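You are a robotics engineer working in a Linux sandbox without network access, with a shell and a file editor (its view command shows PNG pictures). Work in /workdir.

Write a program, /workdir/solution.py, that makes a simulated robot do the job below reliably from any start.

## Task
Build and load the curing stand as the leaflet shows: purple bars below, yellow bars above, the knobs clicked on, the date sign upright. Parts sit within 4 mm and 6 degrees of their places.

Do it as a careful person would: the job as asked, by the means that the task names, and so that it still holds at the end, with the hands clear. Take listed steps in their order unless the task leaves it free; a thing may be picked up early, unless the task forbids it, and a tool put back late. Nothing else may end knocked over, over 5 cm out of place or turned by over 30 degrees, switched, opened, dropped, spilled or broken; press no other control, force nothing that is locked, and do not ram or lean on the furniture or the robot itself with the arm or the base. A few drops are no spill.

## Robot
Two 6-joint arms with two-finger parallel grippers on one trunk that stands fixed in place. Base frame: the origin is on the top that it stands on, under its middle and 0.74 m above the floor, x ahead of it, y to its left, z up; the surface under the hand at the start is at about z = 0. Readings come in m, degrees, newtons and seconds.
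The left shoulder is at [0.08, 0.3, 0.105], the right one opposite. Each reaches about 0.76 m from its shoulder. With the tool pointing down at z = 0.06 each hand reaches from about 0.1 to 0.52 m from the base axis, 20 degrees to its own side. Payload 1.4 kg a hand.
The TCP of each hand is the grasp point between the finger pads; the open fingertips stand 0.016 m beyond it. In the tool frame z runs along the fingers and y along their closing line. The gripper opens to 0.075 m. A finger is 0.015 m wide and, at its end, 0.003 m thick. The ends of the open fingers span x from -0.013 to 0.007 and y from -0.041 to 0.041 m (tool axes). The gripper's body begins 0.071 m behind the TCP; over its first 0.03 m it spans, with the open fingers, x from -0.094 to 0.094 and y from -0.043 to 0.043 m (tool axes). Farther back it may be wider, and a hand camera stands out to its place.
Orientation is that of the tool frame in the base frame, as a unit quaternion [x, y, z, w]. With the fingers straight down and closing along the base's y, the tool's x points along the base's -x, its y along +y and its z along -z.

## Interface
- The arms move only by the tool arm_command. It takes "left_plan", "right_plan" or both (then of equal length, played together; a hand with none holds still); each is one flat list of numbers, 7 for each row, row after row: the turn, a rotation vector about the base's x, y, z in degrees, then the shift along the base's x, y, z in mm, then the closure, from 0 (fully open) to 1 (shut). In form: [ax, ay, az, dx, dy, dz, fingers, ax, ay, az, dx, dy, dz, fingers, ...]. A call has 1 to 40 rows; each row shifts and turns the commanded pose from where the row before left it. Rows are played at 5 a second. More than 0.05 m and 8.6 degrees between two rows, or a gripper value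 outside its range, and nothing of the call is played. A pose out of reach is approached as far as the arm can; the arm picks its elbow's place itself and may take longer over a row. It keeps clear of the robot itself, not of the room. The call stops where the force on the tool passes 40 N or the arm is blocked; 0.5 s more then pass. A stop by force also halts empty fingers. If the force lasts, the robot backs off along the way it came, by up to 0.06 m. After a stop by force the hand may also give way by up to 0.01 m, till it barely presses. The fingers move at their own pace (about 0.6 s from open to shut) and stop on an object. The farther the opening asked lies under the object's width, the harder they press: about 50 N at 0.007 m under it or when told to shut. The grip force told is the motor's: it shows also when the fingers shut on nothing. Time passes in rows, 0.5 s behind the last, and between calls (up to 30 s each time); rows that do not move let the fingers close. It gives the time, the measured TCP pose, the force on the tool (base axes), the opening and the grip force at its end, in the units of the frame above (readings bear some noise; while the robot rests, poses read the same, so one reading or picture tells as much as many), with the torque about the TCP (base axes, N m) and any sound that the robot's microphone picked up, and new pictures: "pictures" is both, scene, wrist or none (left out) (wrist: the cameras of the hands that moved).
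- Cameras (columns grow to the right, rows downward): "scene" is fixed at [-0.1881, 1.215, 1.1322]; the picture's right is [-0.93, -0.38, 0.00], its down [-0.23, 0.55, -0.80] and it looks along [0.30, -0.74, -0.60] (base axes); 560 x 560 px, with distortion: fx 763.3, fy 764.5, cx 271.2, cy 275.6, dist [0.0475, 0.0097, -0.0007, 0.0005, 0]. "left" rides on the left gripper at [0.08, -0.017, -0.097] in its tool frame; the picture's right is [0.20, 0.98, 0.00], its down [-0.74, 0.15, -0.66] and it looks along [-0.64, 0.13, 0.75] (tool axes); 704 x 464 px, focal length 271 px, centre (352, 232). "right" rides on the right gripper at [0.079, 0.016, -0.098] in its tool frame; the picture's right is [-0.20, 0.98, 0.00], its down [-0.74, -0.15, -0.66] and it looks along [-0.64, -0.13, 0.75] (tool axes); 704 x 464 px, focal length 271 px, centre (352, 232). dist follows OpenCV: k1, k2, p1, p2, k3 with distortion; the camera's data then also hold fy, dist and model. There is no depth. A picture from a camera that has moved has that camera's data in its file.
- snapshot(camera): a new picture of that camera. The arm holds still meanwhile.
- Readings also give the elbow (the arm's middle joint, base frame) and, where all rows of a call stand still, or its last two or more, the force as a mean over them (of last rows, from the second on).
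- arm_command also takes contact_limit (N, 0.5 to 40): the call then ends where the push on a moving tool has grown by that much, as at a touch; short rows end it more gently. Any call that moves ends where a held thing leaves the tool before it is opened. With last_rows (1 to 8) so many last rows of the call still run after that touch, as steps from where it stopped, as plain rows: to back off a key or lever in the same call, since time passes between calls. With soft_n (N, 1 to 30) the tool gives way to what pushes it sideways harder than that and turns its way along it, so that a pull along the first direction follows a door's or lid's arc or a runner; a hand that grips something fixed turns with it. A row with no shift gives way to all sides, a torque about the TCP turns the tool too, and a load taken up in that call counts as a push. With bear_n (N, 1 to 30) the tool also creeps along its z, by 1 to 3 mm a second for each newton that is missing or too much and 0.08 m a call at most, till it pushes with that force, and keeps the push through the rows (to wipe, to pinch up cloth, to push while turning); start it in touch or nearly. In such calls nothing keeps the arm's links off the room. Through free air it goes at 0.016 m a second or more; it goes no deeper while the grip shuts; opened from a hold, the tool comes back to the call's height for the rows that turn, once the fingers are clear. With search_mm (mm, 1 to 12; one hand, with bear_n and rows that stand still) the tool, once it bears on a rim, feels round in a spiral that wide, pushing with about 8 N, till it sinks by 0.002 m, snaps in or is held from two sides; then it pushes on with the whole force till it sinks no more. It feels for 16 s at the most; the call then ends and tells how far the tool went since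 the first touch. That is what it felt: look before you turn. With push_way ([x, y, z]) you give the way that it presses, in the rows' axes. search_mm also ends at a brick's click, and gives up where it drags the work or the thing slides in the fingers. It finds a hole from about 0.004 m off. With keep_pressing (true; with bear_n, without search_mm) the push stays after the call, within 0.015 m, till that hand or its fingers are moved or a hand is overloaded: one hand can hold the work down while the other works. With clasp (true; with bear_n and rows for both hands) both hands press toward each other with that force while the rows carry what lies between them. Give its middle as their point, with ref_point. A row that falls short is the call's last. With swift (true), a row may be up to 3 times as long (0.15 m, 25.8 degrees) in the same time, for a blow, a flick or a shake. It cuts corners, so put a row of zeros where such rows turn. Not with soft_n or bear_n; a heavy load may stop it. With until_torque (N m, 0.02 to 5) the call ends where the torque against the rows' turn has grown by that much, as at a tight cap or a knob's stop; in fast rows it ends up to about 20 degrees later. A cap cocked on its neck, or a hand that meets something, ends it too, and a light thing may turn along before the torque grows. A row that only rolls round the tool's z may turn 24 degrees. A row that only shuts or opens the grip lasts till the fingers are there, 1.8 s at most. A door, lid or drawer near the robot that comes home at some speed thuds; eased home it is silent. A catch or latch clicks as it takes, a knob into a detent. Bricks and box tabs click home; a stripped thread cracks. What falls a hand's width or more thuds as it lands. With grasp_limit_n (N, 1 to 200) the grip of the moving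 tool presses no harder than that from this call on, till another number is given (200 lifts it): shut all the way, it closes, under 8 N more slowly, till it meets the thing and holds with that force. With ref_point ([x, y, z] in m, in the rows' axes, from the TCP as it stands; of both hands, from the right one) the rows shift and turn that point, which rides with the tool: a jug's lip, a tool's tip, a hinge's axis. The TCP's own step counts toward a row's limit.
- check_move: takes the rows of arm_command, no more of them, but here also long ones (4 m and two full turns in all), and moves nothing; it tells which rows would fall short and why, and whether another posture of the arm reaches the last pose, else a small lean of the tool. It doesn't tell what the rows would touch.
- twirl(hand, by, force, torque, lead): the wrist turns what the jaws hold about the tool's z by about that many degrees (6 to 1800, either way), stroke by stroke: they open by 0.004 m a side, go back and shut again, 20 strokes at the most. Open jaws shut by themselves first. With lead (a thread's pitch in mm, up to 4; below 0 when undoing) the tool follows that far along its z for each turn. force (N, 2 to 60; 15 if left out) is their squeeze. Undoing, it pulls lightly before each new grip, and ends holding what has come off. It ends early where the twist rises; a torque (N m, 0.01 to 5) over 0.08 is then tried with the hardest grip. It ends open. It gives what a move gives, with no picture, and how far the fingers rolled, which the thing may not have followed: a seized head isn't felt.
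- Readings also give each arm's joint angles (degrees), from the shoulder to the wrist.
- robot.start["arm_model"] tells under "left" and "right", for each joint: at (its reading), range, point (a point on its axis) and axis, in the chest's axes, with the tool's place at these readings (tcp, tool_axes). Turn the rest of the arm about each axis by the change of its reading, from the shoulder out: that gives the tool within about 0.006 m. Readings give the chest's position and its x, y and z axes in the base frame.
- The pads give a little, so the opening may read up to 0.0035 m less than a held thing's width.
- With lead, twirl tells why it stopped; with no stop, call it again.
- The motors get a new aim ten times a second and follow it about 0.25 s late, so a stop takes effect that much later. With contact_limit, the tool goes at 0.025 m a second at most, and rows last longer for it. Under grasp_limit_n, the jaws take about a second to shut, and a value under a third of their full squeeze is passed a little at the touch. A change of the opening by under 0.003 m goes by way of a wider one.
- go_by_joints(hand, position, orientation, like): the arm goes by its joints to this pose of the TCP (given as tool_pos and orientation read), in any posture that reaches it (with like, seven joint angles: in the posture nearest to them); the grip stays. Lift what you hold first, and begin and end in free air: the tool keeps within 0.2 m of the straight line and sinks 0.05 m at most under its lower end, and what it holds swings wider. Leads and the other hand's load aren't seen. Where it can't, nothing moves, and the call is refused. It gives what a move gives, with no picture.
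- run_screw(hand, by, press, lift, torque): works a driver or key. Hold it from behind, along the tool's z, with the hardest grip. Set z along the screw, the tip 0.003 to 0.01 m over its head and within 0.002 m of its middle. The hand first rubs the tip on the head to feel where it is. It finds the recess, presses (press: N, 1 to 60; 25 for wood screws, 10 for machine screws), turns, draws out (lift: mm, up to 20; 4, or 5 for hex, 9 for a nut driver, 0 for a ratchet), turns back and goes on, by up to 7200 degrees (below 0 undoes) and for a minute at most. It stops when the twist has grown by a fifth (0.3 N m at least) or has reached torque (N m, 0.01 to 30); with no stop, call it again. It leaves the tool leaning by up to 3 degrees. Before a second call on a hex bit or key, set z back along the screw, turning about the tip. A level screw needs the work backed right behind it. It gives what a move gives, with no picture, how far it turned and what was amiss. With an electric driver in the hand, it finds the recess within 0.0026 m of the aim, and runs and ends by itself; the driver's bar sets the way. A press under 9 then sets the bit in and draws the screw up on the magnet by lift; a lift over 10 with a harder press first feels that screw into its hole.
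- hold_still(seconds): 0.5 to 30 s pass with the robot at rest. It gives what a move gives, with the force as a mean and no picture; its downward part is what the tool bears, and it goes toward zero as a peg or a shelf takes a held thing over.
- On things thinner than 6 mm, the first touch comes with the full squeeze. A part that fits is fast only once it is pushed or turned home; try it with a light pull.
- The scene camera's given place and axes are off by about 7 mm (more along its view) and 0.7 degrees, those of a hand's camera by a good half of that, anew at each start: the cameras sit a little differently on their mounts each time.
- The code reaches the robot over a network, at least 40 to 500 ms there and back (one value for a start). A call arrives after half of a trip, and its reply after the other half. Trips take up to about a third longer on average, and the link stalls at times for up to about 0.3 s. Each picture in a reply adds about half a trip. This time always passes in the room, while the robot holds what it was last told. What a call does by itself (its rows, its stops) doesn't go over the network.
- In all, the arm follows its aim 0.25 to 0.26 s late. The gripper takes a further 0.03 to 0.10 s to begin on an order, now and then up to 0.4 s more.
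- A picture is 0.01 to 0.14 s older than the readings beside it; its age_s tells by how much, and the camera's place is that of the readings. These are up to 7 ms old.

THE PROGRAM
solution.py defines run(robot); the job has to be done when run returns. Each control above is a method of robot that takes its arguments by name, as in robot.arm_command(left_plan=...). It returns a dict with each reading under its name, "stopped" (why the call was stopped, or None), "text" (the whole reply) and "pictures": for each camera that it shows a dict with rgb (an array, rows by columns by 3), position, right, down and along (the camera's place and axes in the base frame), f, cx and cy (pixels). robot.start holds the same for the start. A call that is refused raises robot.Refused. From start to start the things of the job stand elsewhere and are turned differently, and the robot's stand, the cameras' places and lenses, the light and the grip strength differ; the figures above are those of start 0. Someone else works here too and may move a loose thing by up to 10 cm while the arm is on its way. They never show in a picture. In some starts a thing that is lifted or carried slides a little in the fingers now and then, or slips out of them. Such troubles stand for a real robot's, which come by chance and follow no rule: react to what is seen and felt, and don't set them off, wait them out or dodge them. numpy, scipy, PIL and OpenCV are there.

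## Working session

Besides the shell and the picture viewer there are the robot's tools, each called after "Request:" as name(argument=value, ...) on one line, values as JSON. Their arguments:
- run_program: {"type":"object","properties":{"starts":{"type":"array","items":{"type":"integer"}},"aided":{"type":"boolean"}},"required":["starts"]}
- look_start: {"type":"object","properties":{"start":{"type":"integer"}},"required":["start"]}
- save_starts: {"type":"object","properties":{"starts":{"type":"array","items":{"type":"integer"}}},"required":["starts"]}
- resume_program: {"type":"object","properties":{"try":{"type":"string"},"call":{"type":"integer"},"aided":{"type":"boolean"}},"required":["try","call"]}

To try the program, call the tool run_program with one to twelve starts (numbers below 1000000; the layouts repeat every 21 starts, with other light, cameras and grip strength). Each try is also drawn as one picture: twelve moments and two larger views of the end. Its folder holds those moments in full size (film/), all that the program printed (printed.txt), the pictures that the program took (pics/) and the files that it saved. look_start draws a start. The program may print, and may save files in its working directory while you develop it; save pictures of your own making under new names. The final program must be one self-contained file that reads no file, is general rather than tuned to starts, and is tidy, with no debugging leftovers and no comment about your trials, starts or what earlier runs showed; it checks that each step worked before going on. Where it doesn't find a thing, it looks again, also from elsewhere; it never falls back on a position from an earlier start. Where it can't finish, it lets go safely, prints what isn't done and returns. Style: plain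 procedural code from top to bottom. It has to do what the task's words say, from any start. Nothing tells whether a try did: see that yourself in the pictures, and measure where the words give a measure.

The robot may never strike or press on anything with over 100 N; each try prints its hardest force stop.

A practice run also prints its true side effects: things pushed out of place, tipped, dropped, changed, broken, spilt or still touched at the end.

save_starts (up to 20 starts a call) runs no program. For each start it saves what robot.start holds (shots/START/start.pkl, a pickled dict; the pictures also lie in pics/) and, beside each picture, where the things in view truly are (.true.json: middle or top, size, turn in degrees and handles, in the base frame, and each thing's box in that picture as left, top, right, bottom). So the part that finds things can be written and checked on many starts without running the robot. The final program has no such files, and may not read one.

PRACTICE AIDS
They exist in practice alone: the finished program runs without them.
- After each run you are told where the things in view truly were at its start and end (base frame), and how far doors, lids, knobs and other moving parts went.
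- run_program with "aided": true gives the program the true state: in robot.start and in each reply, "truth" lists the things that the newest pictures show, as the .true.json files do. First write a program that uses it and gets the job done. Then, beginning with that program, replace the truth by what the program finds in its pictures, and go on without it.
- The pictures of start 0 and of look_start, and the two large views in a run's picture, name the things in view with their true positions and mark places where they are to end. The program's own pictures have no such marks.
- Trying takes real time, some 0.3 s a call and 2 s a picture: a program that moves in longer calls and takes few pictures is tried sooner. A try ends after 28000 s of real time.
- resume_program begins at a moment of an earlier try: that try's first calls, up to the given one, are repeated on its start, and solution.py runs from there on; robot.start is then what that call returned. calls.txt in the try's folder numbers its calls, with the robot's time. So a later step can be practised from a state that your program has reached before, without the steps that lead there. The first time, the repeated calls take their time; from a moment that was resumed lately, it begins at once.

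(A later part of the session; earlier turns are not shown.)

```bash
cd /workdir; cat src/s3*.py src/s4*.py
```

```text
from s2_shapes import *


# ---------------------------------------------------------------- pictures and edge fits

def ramp(x, start, end):
    return np.clip((x - start) / (end - start), 0, 1)


def project(view, points):
    c = (points - view["C"][:3, 3]) @ view["C"][:3, :3]
    return c[..., :2] / np.maximum(c[..., 2:], 1e-3) * view["f"] + view["centre"]


def in_frame(view, uv, border=0):
    return ((uv >= border) & (uv <= np.array(view["open"].shape[::-1]) - 1 - border)).all(-1)


def rays(view, uv):
    return unit(np.concatenate([(uv - view["centre"]) / view["f"], np.ones(uv.shape[:-1] + (1,))], -1)) @ view["C"][:3, :3].T


def depth_map(view, things):
    """How far along each pixel's ray the nearest of the things lies."""
    depth = np.full(view["open"].shape, np.inf, np.float32)
    for thing in things:
        shape, inside = SHAPES[thing["kind"]], dict(view, C=inv(thing["T"]) @ view["C"])
        for corners, faces in zip(shape["solids"], shape["planes"]):
            if apply(inv(inside["C"]), corners)[:, Z].min() > 0.005:
                outline = cv2.convexHull(project(inside, corners).round().astype(np.int32))
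                v, u = np.nonzero(cv2.fillConvexPoly(np.zeros(depth.shape, np.uint8), outline, 1))
                rate = rays(inside, np.c_[u, v]) @ faces[:, :3].T
                entry = np.where(rate < 0, faces @ inside["C"][:, 3] / np.maximum(-rate, 0.02), 0)
                depth[v, u] = np.minimum(depth[v, u], entry.max(1))
    return depth


def hand_parts(view):
    half = view["width"] / 2
    return [dict(kind=kind, T=view["tool"] @ shift(0, y, 0)) for kind, y in (("finger", half), ("thumb", -half), ("palm", 0))]


def place_view(view):
    """Works out where the hand and its camera were, by the present calibration."""
    view["tool"] = tool_of(view["hand"], true_joints(view["hand"], view["read"]))
    view["C"] = view["tool"] @ ARMS[view["hand"]]["mount"]


def make_view(reply, hand):
    """A hand's picture with the table's tint taken out, and how like each material its pixels are."""
    picture = reply["pictures"][hand]
    image = cv2.GaussianBlur(picture["rgb"].astype(np.float32), (0, 0), 0.6)
    view = dict(hand=hand, read=told_joints(reply, hand), width=reply[hand + "_gripper_width"],
                f=picture["f"], centre=np.array([picture["cx"], picture["cy"]]) - 0.5, open=image[..., 0] >= 0)
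    place_view(view)
    view["open"] = cv2.erode(depth_map(view, hand_parts(view)), np.ones((15, 15))) > 1
    way = rays(view, np.dstack(np.meshgrid(np.arange(image.shape[1]), np.arange(image.shape[0]))))
    ground = view["C"][:2, 3] + way[..., :2] * view["C"][2, 3] / np.maximum(-way[..., 2:], 1e-3)
    soft = cv2.GaussianBlur(image, (0, 0), 0.7)
    log = np.log(soft + 8)
    warmth, green = log[..., 0] - log[..., 2], log[..., 1] - (log[..., 0] + log[..., 2]) / 2
    grey = view["open"] & (np.abs(warmth - 0.1) < 0.35) & (np.abs(green) < 0.07) & (soft[..., 1] > 35) & (soft.max(2) < 235)
    table = grey & (np.abs(ground - [0.27, 0.05]) < [0.27, 0.65]).all(-1)
    table = table if table.sum() > 500 else grey
    tint, level = np.ones(3, np.float32), 120.0
    if table.any():
        table &= warmth <= np.percentile(warmth[table], 60)
        tint, level = np.median(soft[table] / soft[table][:, 1:2], axis=0), float(np.median(soft[table][:, 1]))
    R, G, B = cv2.split(soft / tint)
    chroma, hue = (R - B) / (0.5 * level + 0.5 * R), (G - B) / np.maximum(R - B, 4)
    warm = ramp(chroma, 0.14, 0.30) * ramp(hue, 0.30, 0.42)
    purple = ramp((np.minimum(R, 0.55 * B + 0.45 * R) - G) / (R + 25), 0.01, 0.045) * ramp(chroma, 0.55, 0.4)
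    red = ramp(chroma, 0.2, 0.45) * ramp(hue, 0.33, 0.22) * ramp((R - G) / (R + 10), 0.25, 0.4)
    view["image"] = image / tint
    dark = ramp(np.abs(chroma), 0.3, 0.14) * ramp(G / level, 0.75, 0.45)
    like = dict(warm=warm, purple=purple, red=red, yellow=warm * (0.5 + 0.5 * ramp(hue, 0.64, 0.74)),
                dark=dark, paper=ramp(G / level, 0.8, 1.9))
    like["not table"] = np.max([ramp(np.abs(chroma), 0.06, 0.16), ramp(G / level, 0.55, 0.35), ramp(G / level, 1.25, 1.55)], 0)
    view["like"] = {material: (255 * values).astype(np.uint8) for material, values in like.items()}
    return view


def hidden(eye, points, thing, grow):
    """Which of the points lie behind the thing, grown by so much, as seen from the eye."""
    shape, back = SHAPES[thing["kind"]], inv(thing["T"])
    eye = back[:3, :3] @ eye + back[:3, 3]
    sight = apply(back, points) - eye
    toward = shape["middles"] - eye
    near = (toward**2).sum(1) - (unit(sight) @ toward.T) ** 2 < (np.linalg.norm(shape["halves"], axis=1) + 0.003) ** 2
    out = np.zeros(len(points), bool)
    for k in np.nonzero(near.any(0))[0]:
        faces, i = shape["planes"][k], np.nonzero(near[:, k] & ~out)[0]
        rate = sight[i] @ faces[:, :3].T
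        t = (grow - faces[:, :3] @ eye - faces[:, 3]) / np.where(np.abs(rate) < 1e-12, 1e-12, rate)
        out[i] = np.where(rate < 0, t, 0).max(1) < np.where(rate >= 0, t, 1).min(1)
    return out


def seen_edges(view, thing, others):
    """The thing's edge points in the picture, their outward normals, and how a step shifts them."""
    shape, T, C = SHAPES[thing["kind"]], thing["T"], view["C"]
    facing = np.einsum("nkj,nj->nk", shape["normals"], (inv(T) @ C[:, 3])[:3] - shape["points"]) > 0
    i = np.nonzero((facing[:, 0] != facing[:, 1]) | (shape["sharp"] & facing[:, 0]))[0]
    points = apply(T, shape["points"][i])
    ok = in_frame(view, project(view, points), 4) & ((points - C[:3, 3]) @ C[:3, 2] > 0.02)
    ok[ok] = ~hidden(C[:3, 3], points[ok], thing, -0.0002)
    for other in others:
        if other is not thing and ok.any():
            ok[ok] = ~hidden(C[:3, 3], points[ok], other, 0.0008)
    i, points = i[ok], points[ok]
    uv = project(view, points)
    along = unit(project(view, points + 1e-4 * shape["tangents"][i] @ T[:3, :3].T) - uv)
    normal = along[:, ::-1] * [-1, 1]
    outward = project(view, points + 1e-4 * shape["normals"][i].sum(1) @ T[:3, :3].T) - uv
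    normal *= np.where((outward * normal).sum(1) < 0, -1, 1)[:, None]
    c = (points - C[:3, 3]) @ C[:3, :3]
    slide = np.c_[normal, -(normal * c[:, :2]).sum(1) / c[:, 2]] * (view["f"] / c[:, 2:]) @ C[:3, :3].T
    return dict(index=i, uv=uv, normal=normal, outline=facing[i, 0] != facing[i, 1],
                J=np.c_[np.cross(points - T[:3, 3], slide), slide])


def across(image, edges, reach):
    """The image's values along each edge point's normal, in steps of half a pixel."""
    steps = np.arange(-reach - 1, reach + 1.1, 0.5)[:, None]
    normal, total = edges["normal"][:, None], 0
    for aside in (-1, 0, 1):
        xy = (edges["uv"][:, None] + steps * normal + aside * normal[..., ::-1] * [-1, 1]).astype(np.float32)
        total = total + cv2.remap(image, xy, None, cv2.INTER_CUBIC, borderMode=cv2.BORDER_REPLICATE) / 3
    return total


def edge_strength(view, edges, reach):
    colours = across(view["image"], edges, reach)
    return np.linalg.norm(colours[:, 2:] - colours[:, :-2], axis=2)[:, 1:-1]


def edge_offsets(view, edges, sigma):
    """How far along its normal the nearest strong edge lies from each point, and its weight."""
    reach = int(2.5 * sigma + 2)
    G = edge_strength(view, edges, reach)
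    steps = np.arange(-reach + 0.5, reach, 0.5)
    peaks = (G[:, 1:-1] >= G[:, :-2]) & (G[:, 1:-1] > G[:, 2:])
    score = peaks * np.sqrt(G[:, 1:-1]) * np.exp(-0.5 * (steps / sigma) ** 2)
    n, j = np.arange(len(G)), score.argmax(1)
    before, top, after = G[n, j], G[n, j + 1], G[n, j + 2]
    offset = steps[j] + peaks[n, j] * 0.25 * (before - after) / np.minimum(before - 2 * top + after, -1e-6)
    return offset, peaks[n, j] * ramp(top, 2, 14) / (1 + (offset / (0.6 * sigma)) ** 2) ** 2


def likeness(view, kind):
    return view["like"][MATERIAL.get(kind, "warm")] / np.float32(255)


def edges_in(views, thing, others):
    """For each view, the seen edges of the thing and of what rides on it (kinds and poses in its frame)."""
    group = [thing] + [dict(kind=kind, T=thing["T"] @ T) for kind, T in thing.get("riders", ())]
    for view in views:
        for member in group:
            if thing["kind"] == "jaws":
                edges = seen_edges(view, thing if view["width"] > 0.07 else dict(thing, kind="shut jaws"), [])
            else:
                edges = seen_edges(view, member, list(others) + group[1:] + group[:member is not thing] + hand_parts(view))
            if len(edges["uv"]) >= 5:
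                yield view, dict(edges, kind=member["kind"], J=edges["J"] @ carried_to(member["T"][:3, 3] - thing["T"][:3, 3]))


def search_pose(views, thing, sigma, others):
    """Tries many poses round the thing's and keeps the one whose edges lie best on the pictures'."""
    tables, J = [], []
    for view, edges in edges_in(views, thing, others):
        strength = edge_strength(view, edges, 30)
        table = strength / (strength + 15) * np.where(edges["outline"], 1.0, 0.5)[:, None]
        if thing["kind"] != "jaws":
            like = across(likeness(view, edges["kind"]), edges, 30)
            table += 0.7 * (like[:, :-4] - like[:, 4:]) * edges["outline"][:, None]
        tables.append(table.astype(np.float32))
        J.append(edges["J"] * sigma)
    if not tables:
        return
    some = slice(None, None, 1 + sum(map(len, J)) // 700)
    table, J = np.vstack(tables)[some], np.vstack(J)[some]
    best, size = np.zeros((1, 6)), np.sqrt((J**2).sum(1).mean())
    for scale in (1.3, 0.6, 0.3, 0.15, 0.07):
        blurred = cv2.GaussianBlur(table, (0, 1), max(1.0, 0.4 * scale * size))
        tries = np.vstack([best, best[RANDOM.integers(len(best), size=500)] + scale * RANDOM.normal(size=(500, 6))])
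        columns = np.clip(np.rint(2 * tries @ J.T + 60), 0, 120).astype(int)
        score = 120 * blurred[np.arange(len(J)), columns].mean(1) - 0.5 * (tries**2).sum(1)
        best = tries[np.argsort(-score)[:5]]
    thing["T"] = moved(thing["T"], best[0] * sigma)


def edge_terms(view, edges, sigma):
    """Normal equations for the step that brings the edges onto the picture's."""
    offset, weight = edge_offsets(view, edges, sigma)
    weight = weight * min(1, 150 / len(weight)) / (0.6 * sigma) ** 2
    return edges["J"].T @ (edges["J"] * weight[:, None]), edges["J"].T @ (weight * offset)


def agreement(views, thing, others):
    """How well the pictures bear out the thing's outline and colour (0 to 1), and how much of it they show."""
    marks = [np.zeros(0)]
    for view, edges in edges_in(views, thing, others):
        mark = ramp(edge_offsets(view, edges, 2.2)[1], 0.05, 0.4)
        if thing["kind"] != "jaws":
            mark = mark * ramp(across(likeness(view, edges["kind"]), edges, 3)[:, :6].max(1), 0.05, 0.4)
        marks.append(mark[edges["outline"]])
    marks = np.concatenate(marks)
    return marks.sum() / (len(marks) + 2), len(marks)


def fit(views, thing, sigma, others=(), search=True):
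    """Moves the thing, by about sigma at most, onto its edges in the views; gives the agreement."""
    first = thing["T"]
    if search:
        search_pose(views, thing, sigma, others)
    for width in (2.0, 1.5, 1.0, 0.8):
        H, g = np.diag(1 / sigma**2), step_between(thing["T"], first) / sigma**2
        for view, edges in edges_in(views, thing, others):
            terms = edge_terms(view, edges, width)
            H, g = H + terms[0], g + terms[1]
        thing["T"] = moved(thing["T"], np.linalg.solve(H, g))
    thing["doubt"] = np.sqrt(np.diag(np.linalg.inv(H)))
    thing["match"], thing["shown"] = agreement(views, thing, others)
    return thing["match"]


def refit(views, thing, sigma, others):
    """A fitted copy of the thing; a far-off pose is taken only where it matches clearly better than a close one."""
    close, far = dict(thing), dict(thing)
    return far if fit(views, far, 3 * sigma, others) > fit(views, close, sigma, others) + 0.08 else close
from s3_see import *


# ---------------------------------------------------------------- calibration

# For each arm: six joint offsets, a step of its camera and a step of its foot.
CALIBRATION_SIGMA = np.tile(np.r_[0.8, 0.45, 0.6, 2.5, 2.5, 2.5, spread(0.15, 0.15, 0.5, 0.5), spread(0.2, 0.01, 7, 2.5)], 2)
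CALIBRATION = np.zeros(36)
PLAY = spread(0.12, 0.12, 0.5, 0.5)


def calibrate_mount(hand, views):
    """Finds the camera's true place on the hand from the outline of the open and shut fingers."""
    views = [dict(view, C=np.eye(4)) for view in views if view["hand"] == hand and not 0.002 < view["width"] < 0.07]
    tries = [dict(kind="jaws", T=inv(ARMS[hand]["mount"])) for _ in range(2)]
    best = max(tries, key=lambda jaws: fit(views, jaws, spread(0.2, 0.2, 3, 4.5)))
    fit(views, best, spread(0.2, 0.2, 2, 2), search=False)
    ARMS[hand]["mount"] = inv(best["T"])
    return best["match"]


def camera_jacobian(view):
    """How the view's camera moves with the calibration values."""
    hand, J = view["hand"], np.zeros((6, 36))
    k = 18 * list(SIDE).index(hand)
    nudged = tool_of(hand, true_joints(hand, view["read"]) + 0.01 * np.eye(6)) @ ARMS[hand]["mount"]
    J[:, k:k + 6] = np.array([step_between(view["C"], C) for C in nudged]).T / 0.01
    J[:3, k + 6:k + 9] = J[3:, k + 9:k + 12] = view["tool"][:3, :3]
    J[:, k + 12:k + 18] = carried_to(view["C"][:3, 3] - ARMS[hand]["foot"][:3, 3])
    return J


def adjust_arms(step, views):
    CALIBRATION[:] += step
    for hand, values in zip(SIDE, step.reshape(2, 18)):
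        arm = ARMS[hand]
        arm.update(offsets=arm["offsets"] + values[:6], mount=moved(arm["mount"], values[6:12]), foot=moved(arm["foot"], values[12:]))
    for view in views:
        place_view(view)


def calibration_prior():
    return np.diag(CALIBRATION_SIGMA**-2), -CALIBRATION / CALIBRATION_SIGMA**2


def find_features(view):
    grey = np.clip(view["image"].mean(2), 0, 255).astype(np.uint8)
    sift = cv2.SIFT_create(2000, contrastThreshold=0.012, enable_precise_upscale=True)
    keys, codes = sift.detectAndCompute(grey, view["open"].astype(np.uint8))
    if len(keys) < 2:
        return np.zeros((2, 2)), np.zeros((2, 128), np.float32)
    return np.array([key.pt for key in keys]), np.sqrt(codes / codes.sum(1, keepdims=True))


def match_features(views, features, band):
    """Pairs of views with the pixels that show the same spots; the sight lines may miss by band radians."""
    pairs = []
    for i, j in zip(*np.triu_indices(len(views), 1)):
        (a, b), (uv_a, codes_a), (uv_b, codes_b) = (views[i], views[j]), features[i], features[j]
        ray_a, ray_b, line = rays(a, uv_a), rays(b, uv_b), unit(b["C"][:3, 3] - a["C"][:3, 3])
        near = np.abs(unit(np.cross(line, ray_a)) @ ray_b.T) < band
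        near &= np.arccos(ray_b @ line) > np.arccos(ray_a @ line)[:, None] - band
        unlike = np.where(near, 1 - codes_a @ codes_b.T, 1.0)
        two, nearest = np.partition(unlike, 1, axis=1)[:, :2], unlike.argmin(1)
        clear = (two[:, 0] < np.minimum(0.6 * two[:, 1], 0.13)) & (unlike.argmin(0)[nearest] == np.arange(len(nearest)))
        if clear.sum() >= 10:
            uv_a, uv_b = uv_a[clear], uv_b[nearest[clear]]
            flat = [(uv - view["centre"]) / view["f"] for uv, view in ((uv_a, a), (uv_b, b))]
            good = cv2.findEssentialMat(*flat, np.eye(3), cv2.USAC_ACCURATE, 0.999, 1 / a["f"])[1]
            if good is not None and good.sum() >= 10:
                pairs.append((a, b, uv_a[good.ravel() > 0], uv_b[good.ravel() > 0]))
    return pairs


def feature_terms(pairs, sigma):
    """Normal equations for the calibration step that makes the sight lines to the same spots meet."""
    H, g = np.zeros((36, 36)), np.zeros(36)
    for a, b, uv_a, uv_b in pairs:
        ray_a, ray_b, line = rays(a, uv_a), rays(b, uv_b), b["C"][:3, 3] - a["C"][:3, 3]
        side_a, side_b, normal = np.cross(ray_b, line), np.cross(line, ray_a), np.cross(ray_a, ray_b)
        size = np.sqrt((side_a**2).sum(1) + (side_b**2).sum(1)) + 1e-9
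        miss = normal @ line / size
        J = np.c_[np.cross(ray_a, side_a), -normal] @ camera_jacobian(a) + np.c_[np.cross(ray_b, side_b), normal] @ camera_jacobian(b)
        J = J / size[:, None]
        weight = min(1, 30 / len(miss)) / (1 + (miss / sigma) ** 2) ** 2 / (0.5 * sigma) ** 2
        H, g = H + J.T @ (J * weight[:, None]), g - J.T @ (weight * miss)
    return H, g


def calibrate_by_features(views):
    features = [find_features(view) for view in views]
    for band, sigmas in ((0.18, (6, 4, 3, 2, 1.5, 1, 1, 0.7, 0.7)), (0.04, (1, 1, 0.7, 0.7, 0.5, 0.5, 0.4, 0.4))):
        pairs = match_features(views, features, band)
        for sigma in np.radians(sigmas):
            (H0, g0), (H, g) = calibration_prior(), feature_terms(pairs, sigma)
            adjust_arms(np.linalg.solve(H0 + H, g0 + g), views)
    return pairs


def calibrate_by_things(views, things, pairs):
    """Refines the calibration and the places of things on the table together, on their edges."""
    size = 36 + 3 * len(things)
    for width in (3.5, 3.0, 2.5, 2.0, 1.5, 1.2, 1.0):
        H, g = np.diag(np.r_[np.zeros(36), np.tile([0.05, 0.005, 0.005], len(things)) ** -2.0]), np.zeros(size)
        for terms in (calibration_prior(), feature_terms(pairs, np.radians(0.8))):
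            H[:36, :36], g[:36] = H[:36, :36] + terms[0], g[:36] + terms[1]
        for view in views:
            camera = np.c_[camera_jacobian(view), np.zeros((6, size - 36)), np.eye(6)]
            A, b = np.diag(np.r_[np.zeros(size), PLAY**-2]), np.zeros(size + 6)
            for k, thing in enumerate(things):
                for _, edges in edges_in([view], thing, things):
                    J = -carried_to(thing["T"][:3, 3] - view["C"][:3, 3]) @ camera
                    J[2:5, 36 + 3 * k:39 + 3 * k] += np.eye(3)
                    terms = edge_terms(view, edges, width)
                    A, b = A + J.T @ terms[0] @ J, b + J.T @ terms[1]
            play = A[:size, size:] @ np.linalg.inv(A[size:, size:])
            H, g = H + A[:size, :size] - play @ A[size:, :size], g + b[:size] - play @ b[size:]
        step = np.linalg.solve(H, g)
        adjust_arms(step[:36], views)
        for thing, values in zip(things, step[36:].reshape(-1, 3)):
            thing["T"] = moved(thing["T"], np.r_[0, 0, values, 0])
```

```bash
cd /workdir; cat src/s5*.py src/s7*.py
```

```text
from s4_cal import *


# ---------------------------------------------------------------- finding things

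CELL = 0.004
GROUND = np.stack(np.meshgrid(np.arange(-0.08, 0.68, CELL), np.arange(-1.0, 0.8, CELL), [0.0], indexing="ij"), -1)[:, :, 0]
STANDING = shift(0, 0, 0.0296)
# The ways in which a thing can rest on the table; the first is the one that it is laid out in.
BAR_RESTS = [STANDING, shift(0, 0, 0.0122) @ turn(X, 90), shift(0, 0, 0.0441) @ turn(Y, 90)]
RESTS = {"purple": BAR_RESTS, "yellow": BAR_RESTS, "leaflet": [turn(Y, 30)], "post": [shift(-0.063, 0, 0.01) @ turn(Y, 90)],
         "knob": [np.eye(4), shift(-0.011, 0, 0.0115) @ turn(Y, 90)]}
YAWS = {"base": np.arange(0, 360, 5), "post": np.arange(0, 360, 6), "knob": np.arange(0, 360, 30), "leaflet": [-3, 0, 3]}
COLOURED = ("purple", "yellow", "knob")


def from_above(views, kind, heights, known):
    """For each height, a map of how like the kind's material the spots look, where no known thing hides or mimics them."""
    total = np.zeros((len(heights),) + GROUND.shape[:2] + (2,), np.float32)
    alike = [thing for thing in known if kind not in COLOURED or thing["kind"] in (kind, "leaflet")]
    for view in views:
        free = view["open"] & np.isinf(depth_map(view, alike))
        sight = np.where(free, depth_map(view, known if kind in COLOURED else []), 0)
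        layers = np.dstack([likeness(view, kind), np.minimum(sight, 9)])
        for k, z in enumerate(heights):
            spots = GROUND + [0, 0, z]
            like, reach = cv2.split(cv2.remap(layers, project(view, spots).astype(np.float32), None, cv2.INTER_NEAREST))
            seen = np.linalg.norm(spots - view["C"][:3, 3], axis=-1) < reach
            total[k] += np.dstack([like * seen, seen])
    return total[..., 0] / (total[..., 1] + 0.2)


def filling(kind, T, spots):
    """Weights that count the spots inside the thing for it, and those close round it against it."""
    gap = gaps(spots.reshape(-1, 3), dict(kind=kind, T=T)).reshape(spots.shape[:-1])
    inside, round_it = gap < 0, (gap > 0.003) & (gap < 0.013)
    return (inside / inside.sum() - 0.7 * round_it / round_it.sum()).astype(np.float32)


def likely_poses(views, kind, rest, known, count, where):
    """The poses at which the thing's shape best fills a patch of its colour, with their scores."""
    corners = apply(rest, np.vstack(SHAPES[kind]["solids"]))
    heights = min(corners[:, Z].max(), 0.11) * np.array([0.15, 0.45, 0.62, 0.9])
    maps = from_above(views, kind, heights, known)
    steps = CELL * np.arange(-(n := int(np.linalg.norm(corners[:, :2], axis=1).max() / CELL) + 4), n + 1)
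    template = filling(kind, rest, np.stack(np.meshgrid(steps, steps, heights, indexing="ij"), -1))
    yaws, scores = YAWS.get(kind, np.arange(0, 180, 6)), []
    for yaw in yaws:
        turned = cv2.warpAffine(template, cv2.getRotationMatrix2D((n, n), float(yaw), 1), template.shape[:2])
        scores.append(sum(cv2.filter2D(layer, -1, turned[..., k], borderType=cv2.BORDER_CONSTANT) for k, layer in enumerate(maps)))
    best = np.max(scores, 0) * where
    i, j = np.nonzero((best >= cv2.dilate(best, np.ones((7, 7)))) & (best > 0.08))
    order = np.argsort(-best[i, j])[:count]
    return [(best[i, j], shift(*GROUND[i, j]) @ turn(Z, yaws[np.argmax([s[i, j] for s in scores])]) @ rest) for i, j in zip(i[order], j[order])]


def likely_tumbles(views, kind, known, where):
    """Poses in any attitude, also on top of other things, at which the shape best fills a volume of its colour."""
    volume = np.moveaxis(from_above(views, kind, np.arange(0, 0.23, 1.5 * CELL), known), 0, -1)
    corners = np.vstack(SHAPES[kind]["solids"])
    middle, half = (corners.max(0) + corners.min(0)) / 2, np.ptp(corners, axis=0) / 2
    spots = RANDOM.uniform(-half - 0.013, half + 0.013, (600, 3))
    weights, cell = filling(kind, shift(*-middle), spots), CELL * np.array([1, 1, 1.5])
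    smooth = ndimage.gaussian_filter(volume, half.min() / cell) - 0.7 * ndimage.gaussian_filter(volume, half.max() / cell)
    smooth *= where[..., None]
    peaks = np.argwhere((smooth == ndimage.maximum_filter(smooth, 9)) & (smooth > 0.08))
    poses = []
    for peak in sorted(peaks, key=lambda peak: -smooth[tuple(peak)])[:4] * 3:
        best = shift(*(GROUND[0, 0] + peak * cell))[None]
        for scale in (9, 0.5, 0.3, 0.2, 0.1):
            tries = shift(*RANDOM.normal(size=(3, 1000)) * min(scale, 0.5) * half.max() * 0.6)
            tries[:, :3, :3] = Rotation.from_rotvec(scale * RANDOM.normal(size=(1000, 3))).as_matrix()
            tries = np.vstack([best, best[RANDOM.integers(len(best), size=1000)] @ tries])
            cells = np.moveaxis((apply(tries, spots) - GROUND[0, 0]) / cell, -1, 0)
            score = ndimage.map_coordinates(volume, cells, order=0) @ weights
            best = tries[np.argsort(-score)[:8]]
        poses.append((score.max() * where[tuple(peak[:2])], best[0] @ shift(*-middle)))
    return poses


def overlap(thing, other):
    return (gaps(apply(thing["T"], SHAPES[thing["kind"]]["points"][::5] * 0.9), other) < 0).mean() > 0.05


def contents(thing):
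    """The single things that a found thing consists of."""
    if thing["kind"] == "holder":
        return [thing, dict(kind="sign", T=thing["T"] @ shift(0, 0, 0.008), on="holder")]
    if thing["kind"] == "full rack":
        return [dict(thing, kind="rack")] + [dict(kind="post", T=thing["T"] @ shift(x / 1000, 0, 0.006), on="rack") for x in RACK_HOLES]
    return [thing]


def on_table(views, kind, count, known, rests=1, where=True):
    """Candidates for things of that kind that rest on the table besides the known ones."""
    tries = []
    for rest in RESTS.get(kind, [np.eye(4)])[:rests]:
        for score, T in likely_poses(views, kind, rest, known, count + 4, where):
            tries.append(dict(kind=kind, T=T, score=score))
            fit(views, tries[-1], spread(0.01, 2 if kind in ("base", "deck") else 6, 6, 0.01), known)
            if kind == "holder":
                tries[-1]["match"] = (tries[-1]["match"] + agreement(views, contents(tries[-1])[1], known + tries[-1:])[0]) / 2
    return tries


def tumbled(views, kind, known, where):
    """Candidates for a thing of that kind that has fallen and lies anyhow."""
    tries = [dict(kind=kind, T=T, score=score, tumbled=True) for score, T in likely_tumbles(views, kind, known, where)]
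    for thing in tries:
        fit(views, thing, spread(8, 8, 5, 5), known)
        fit(views, thing, spread(3, 3, 2, 2), known)
        if kind in ("post", "knob"):
            thing["T"] = thing["T"] @ turn(Z, np.degrees(np.arctan2(thing["T"][Z, Y], thing["T"][Z, X])))
    tries = [thing for thing in tries if kind != "knob" or thing["T"][Z, Z] > -0.4]
    return [thing for thing in tries if not any(overlap(thing, other) for other in known)]


def find(views, kind, count, known, where=True):
    """The likeliest so many things of that kind that stand on the table besides the known ones."""
    found, tries = [], on_table(views, kind, count, known, where=where)
    while len(found) < count and tries:
        best = max(tries, key=lambda thing: thing["score"] * thing["match"])
        found.append(best)
        tries = [thing for thing in tries if thing is not best and not overlap(thing, best)]
    for thing in found:
        fit(views, thing, spread(0.01, 3, 3, 0.01), known + found)
    return found


def leaflet_line(pairs):
    """The cells along the foot of the leaning leaflets, from the spots on them that two views show."""
    feet = [np.zeros(0)]
    for a, b, uv_a, uv_b in pairs:
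        ray_a, ray_b, line = rays(a, uv_a), rays(b, uv_b), b["C"][:3, 3] - a["C"][:3, 3]
        normal = np.cross(ray_a, ray_b)
        spots = a["C"][:3, 3] + ray_a * ((np.cross(line, ray_b) * normal).sum(1) / (normal**2).sum(1))[:, None]
        feet.append((spots @ [1, 0, -np.tan(np.radians(30))])[(spots[:, Z] > 0.03) & (spots[:, Z] < 0.3)])
    votes = (np.abs(np.concatenate(feet) - GROUND[:, :1, X]) < 0.008).sum(1) * (GROUND[:, 0, X] > 0.4)
    return np.abs(GROUND[..., X] - GROUND[votes.argmax(), 0, X]) < 0.015


def map_patches(views, kind, heights, least, known):
    """For each cell, how far it is from the patches of that kind, of so many cells at least, that are no part of the job."""
    patch = from_above(views, kind, heights, known).min(0) > 0.55
    for thing in known:
        patch[patch] = gaps(GROUND[patch] + [0, 0, 0.02], thing) > (0.1 if thing["kind"] == "leaflet" else 0.02)
    _, labels, stats, _ = cv2.connectedComponentsWithStats(patch.astype(np.uint8))
    patch &= stats[labels, cv2.CC_STAT_AREA] > least
    return CELL * (cv2.distanceTransform((~patch).astype(np.uint8), cv2.DIST_L2, 5) - 1)
from s6_plan import *


# ---------------------------------------------------------------- moving

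STIFFNESS = np.radians([80, 80, 80, 10, 10, 10])  # N m for each degree between a joint and its aim
# Friction holds each joint short of its aim; a dying wobble of the aim lets the joints settle on it.
SWAY = np.array([1, -1, 1, 1, 1, 1])
WOBBLE = np.outer([0.9, -0.9, 0.9, -0.9, 0.8, -0.8, 0.7, -0.7, 0.6, -0.6, 0.5, -0.5, 0.4, -0.4, 0.3, -0.3, 0], SWAY)


def note(reply):
    for hand, arm in ARMS.items():
        arm.update(read=told_joints(reply, hand), width=reply[hand + "_gripper_width"])
        arm["heard"] = arm.get("heard", "") + str(reply.get("heard") or "")
    return reply


def take_stock(reply, hand):
    """Takes the hand's pose in this reply for its commanded pose."""
    note(reply)
    ARMS[hand].update(command=told_tool(reply, hand), aim=told_joints(reply, hand), droop=np.zeros(6))


def joints_now(hand):
    return true_joints(hand, ARMS[hand]["read"])


def tool_now(hand):
    return tool_of(hand, joints_now(hand))


def row_of(step, opening):
    return [*np.degrees(step[:3]), *(1000 * step[3:]), 1 - opening / OPEN]


def send(robot, hand, aims, opening=None, picture=False):
    """Plays a row for each of these joint readings, with the jaws told to take that opening."""
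    arm, aims, rows = ARMS[hand], np.array(aims), []
    if np.isnan(aims).any():
        raise RuntimeError("a pose is out of reach")
    arm.update(aim=aims[-1], opening=arm["opening"] if opening is None else opening)
    stretch = np.minimum(7.2 * np.exp((34.6 - aims[:, 2]) / 9), 10)  # a nearly straight arm falls short
    for pose in tool_of(hand, aims + np.outer(stretch, [0, 0.55, -1, 0.55, 0, 0]), told=True):
        step, arm["command"] = step_between(arm["command"], pose), pose
        count = 1 + int(max(np.linalg.norm(step[:3]) / np.radians(8), np.linalg.norm(step[3:]) / 0.045))
        rows += [row_of(step / count, arm["opening"])] * count
    for first in range(0, len(rows), 40):
        plan = {hand + "_plan": np.ravel(rows[first:first + 40]).tolist()}
        reply = note(robot.arm_command(**plan, pictures="wrist" if picture else "none"))
        if reply["stopped"] or "out of reach" in reply["text"]:
            take_stock(reply, hand)
            raise RuntimeError(f"the {hand} arm was stopped: {reply['stopped'] or 'a pose is out of reach'}")
    return reply


def paced(hand, path, speed=1.0):
    """Aims along a path of true joint angles, slow at both ends."""
    if np.isnan(path).any():
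        raise RuntimeError("a pose is out of reach")
    path = np.vstack([ARMS[hand]["aim"], read_joints(hand, path[1:])])
    tools = tool_of(hand, path, told=True)
    steps = np.array([step_between(A, B) for A, B in zip(tools, tools[1:])])
    cost = np.maximum(np.linalg.norm(steps[:, :3], axis=1) / np.radians(5), np.linalg.norm(steps[:, 3:], axis=1) / 0.028)
    along = np.r_[0, np.cumsum(cost + 1e-6)] / speed
    marks = along[-1] * (1 - np.cos(np.linspace(0, np.pi, int(1.55 * along[-1]) + 3)[1:])) / 2
    return np.array([np.interp(marks, along, column) for column in path.T]).T


def slide(robot, hand, goal):
    """Moves the tool slowly and straight to the goal."""
    start = tool_now(hand)
    step = step_between(start, goal)
    line = joints_of(hand, np.array([moved(start, share * step) for share in np.linspace(0, 1, 6)]))
    send(robot, hand, paced(hand, line + ARMS[hand]["droop"], 0.4))


def travel(robot, hand, goal, opening=None, load=None):
    """Takes the arm, and the load in its hand, round the things to these true joint angles."""
    if np.isnan(goal).any():
        raise RuntimeError("a pose is out of reach")
    path = find_path(hand, joints_now(hand), goal, max(ARMS[hand]["width"], opening or 0), obstacles(hand, load), load)
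    if path is None:
        raise RuntimeError(f"the {hand} arm finds no way")
    ARMS[hand].update(droop=np.zeros(6), hover=0)
    send(robot, hand, paced(hand, path), opening)
    ARMS[hand]["hover"] = tool_of(hand, goal)[Z, 3]


def settle(robot, hand, goal, within=0.0009):
    """Brings the tool onto a goal that is close by, and learns how far the arm droops there."""
    arm, wanted = ARMS[hand], read_joints(hand, joints_of(hand, goal))
    for _ in range(4):
        send(robot, hand, wanted + arm["droop"] + WOBBLE)
        miss = step_between(tool_now(hand), goal)
        if np.linalg.norm(miss[3:]) < within:
            break
        arm["droop"] = np.clip(arm["droop"] + 0.65 * np.clip(wanted - arm["read"], -1.5, 1.5), -3, 3)
    dbg('  settle', _, miss[3:] * 1e3, np.degrees(miss[:3]), 'droop', arm['droop'], 'q', arm['read'].round())
    return np.linalg.norm(miss[3:])


def ease(robot, hand, goal, pace=0.002, circle=0.0, force=0.0):
    """Goes straight to the goal, wobbling and circling, and there pushes down with that force; gives the height left."""
    start = tool_now(hand)
    step = step_between(start, goal)
    count = 3 + int(np.linalg.norm(step[3:]) / pace)
    rows = np.arange(1, count + 8)
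    poses = [moved(start, min(k / count, 1) * step + size * np.r_[0, 0, 5 * np.sin(0.6 * k), np.cos(k), np.sin(k), 0])
             for k, size in zip(rows, circle * ramp(rows, 0, 3) * ramp(rows, count + 4, count))]
    q = joints_of(hand, np.array(poses))
    sink = (goal[Z, 3] - tool_of(hand, q[-1] + 0.01 * np.eye(6))[:, Z, 3]) / np.radians(0.01)
    aims = read_joints(hand, q) + ARMS[hand]["droop"] + np.outer(ramp(rows, count - 1, count + 5), force * sink / STIFFNESS)
    reply = send(robot, hand, aims + np.outer(0.6 * (-1) ** rows * (rows < rows[-1]), SWAY))
    dbg('  ease', force, circle * 1e3, step_between(goal, tool_now(hand))[3:] * 1e3, np.degrees(step_between(goal, tool_now(hand))[:3]), 'F', np.array(reply[hand + '_ft_force']), reply.get('heard', ''))
    return tool_now(hand)[Z, 3] - goal[Z, 3]


def relax(robot, hand):
    """Takes the push off by aiming at where the arm is."""
    aim, read = ARMS[hand]["aim"], ARMS[hand]["read"]
    send(robot, hand, np.linspace(aim, read, 3 + int(np.abs(aim - read).max() / 3))[1:])


def back_out(robot, hand):
    """Draws the tool back up to the height at which it last hung in free air."""
    height = ARMS[hand]["hover"] - tool_now(hand)[Z, 3]
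    if height > 0.008:
        slide(robot, hand, backed(tool_now(hand), height))


def set_jaws(robot, hand, opening):
    send(robot, hand, [ARMS[hand]["aim"]] * 3, opening)


def look(robot, hand):
    return make_view(send(robot, hand, [ARMS[hand]["aim"]], picture=True), hand)


def is_parked(hand):
    return np.abs(ARMS[hand]["aim"] - PARKED).max() < 3


def park(robot, hand):
    """Takes the arm out of the way. Stops shift the commanded pose unseen, so it is given in full there."""
    if not is_parked(hand):
        travel(robot, hand, true_joints(hand, PARKED))
        pose = ARMS[hand]["command"] = tool_of(hand, PARKED, told=True)
        note(robot.go_by_joints(hand=hand, position=pose[:3, 3].tolist(), like=np.insert(PARKED, 2, 0).tolist(),
                                orientation=Rotation.from_matrix(pose[:3, :3]).as_quat().tolist()))


def in_reach(robot, hand, tool, opening):
    """Asks the robot whether the arm gets to that pose, with some room to spare, without meeting its body."""
    if body_gap(hand, joints_of(hand, tool), OPEN, None) < 0.02:  # the answer holds for the jaws as they stand
        park(robot, hand)
        set_jaws(robot, hand, opening)
    goal = read_joints(hand, joints_of(hand, tool))
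    raised = np.r_[goal[0], PARKED[1:5], goal[5]]
    aims = np.vstack([np.linspace(ARMS[hand]["aim"], raised, 8)[1:], np.linspace(raised, goal, 4)[1:], goal + 1.2 * SWAY, goal - 1.2 * SWAY])
    poses = tool_of(hand, aims, told=True)
    rows = [row_of(step_between(A, B), opening) for A, B in zip([ARMS[hand]["command"], *poses], poses)]
    text = robot.check_move(**{hand + "_plan": np.ravel(rows).tolist()})["text"]
    dbg('  reach', text[:200]) if 'every row' not in text else None
    return not any(f"{len(rows) - k} (row" in text for k in range(3))
```

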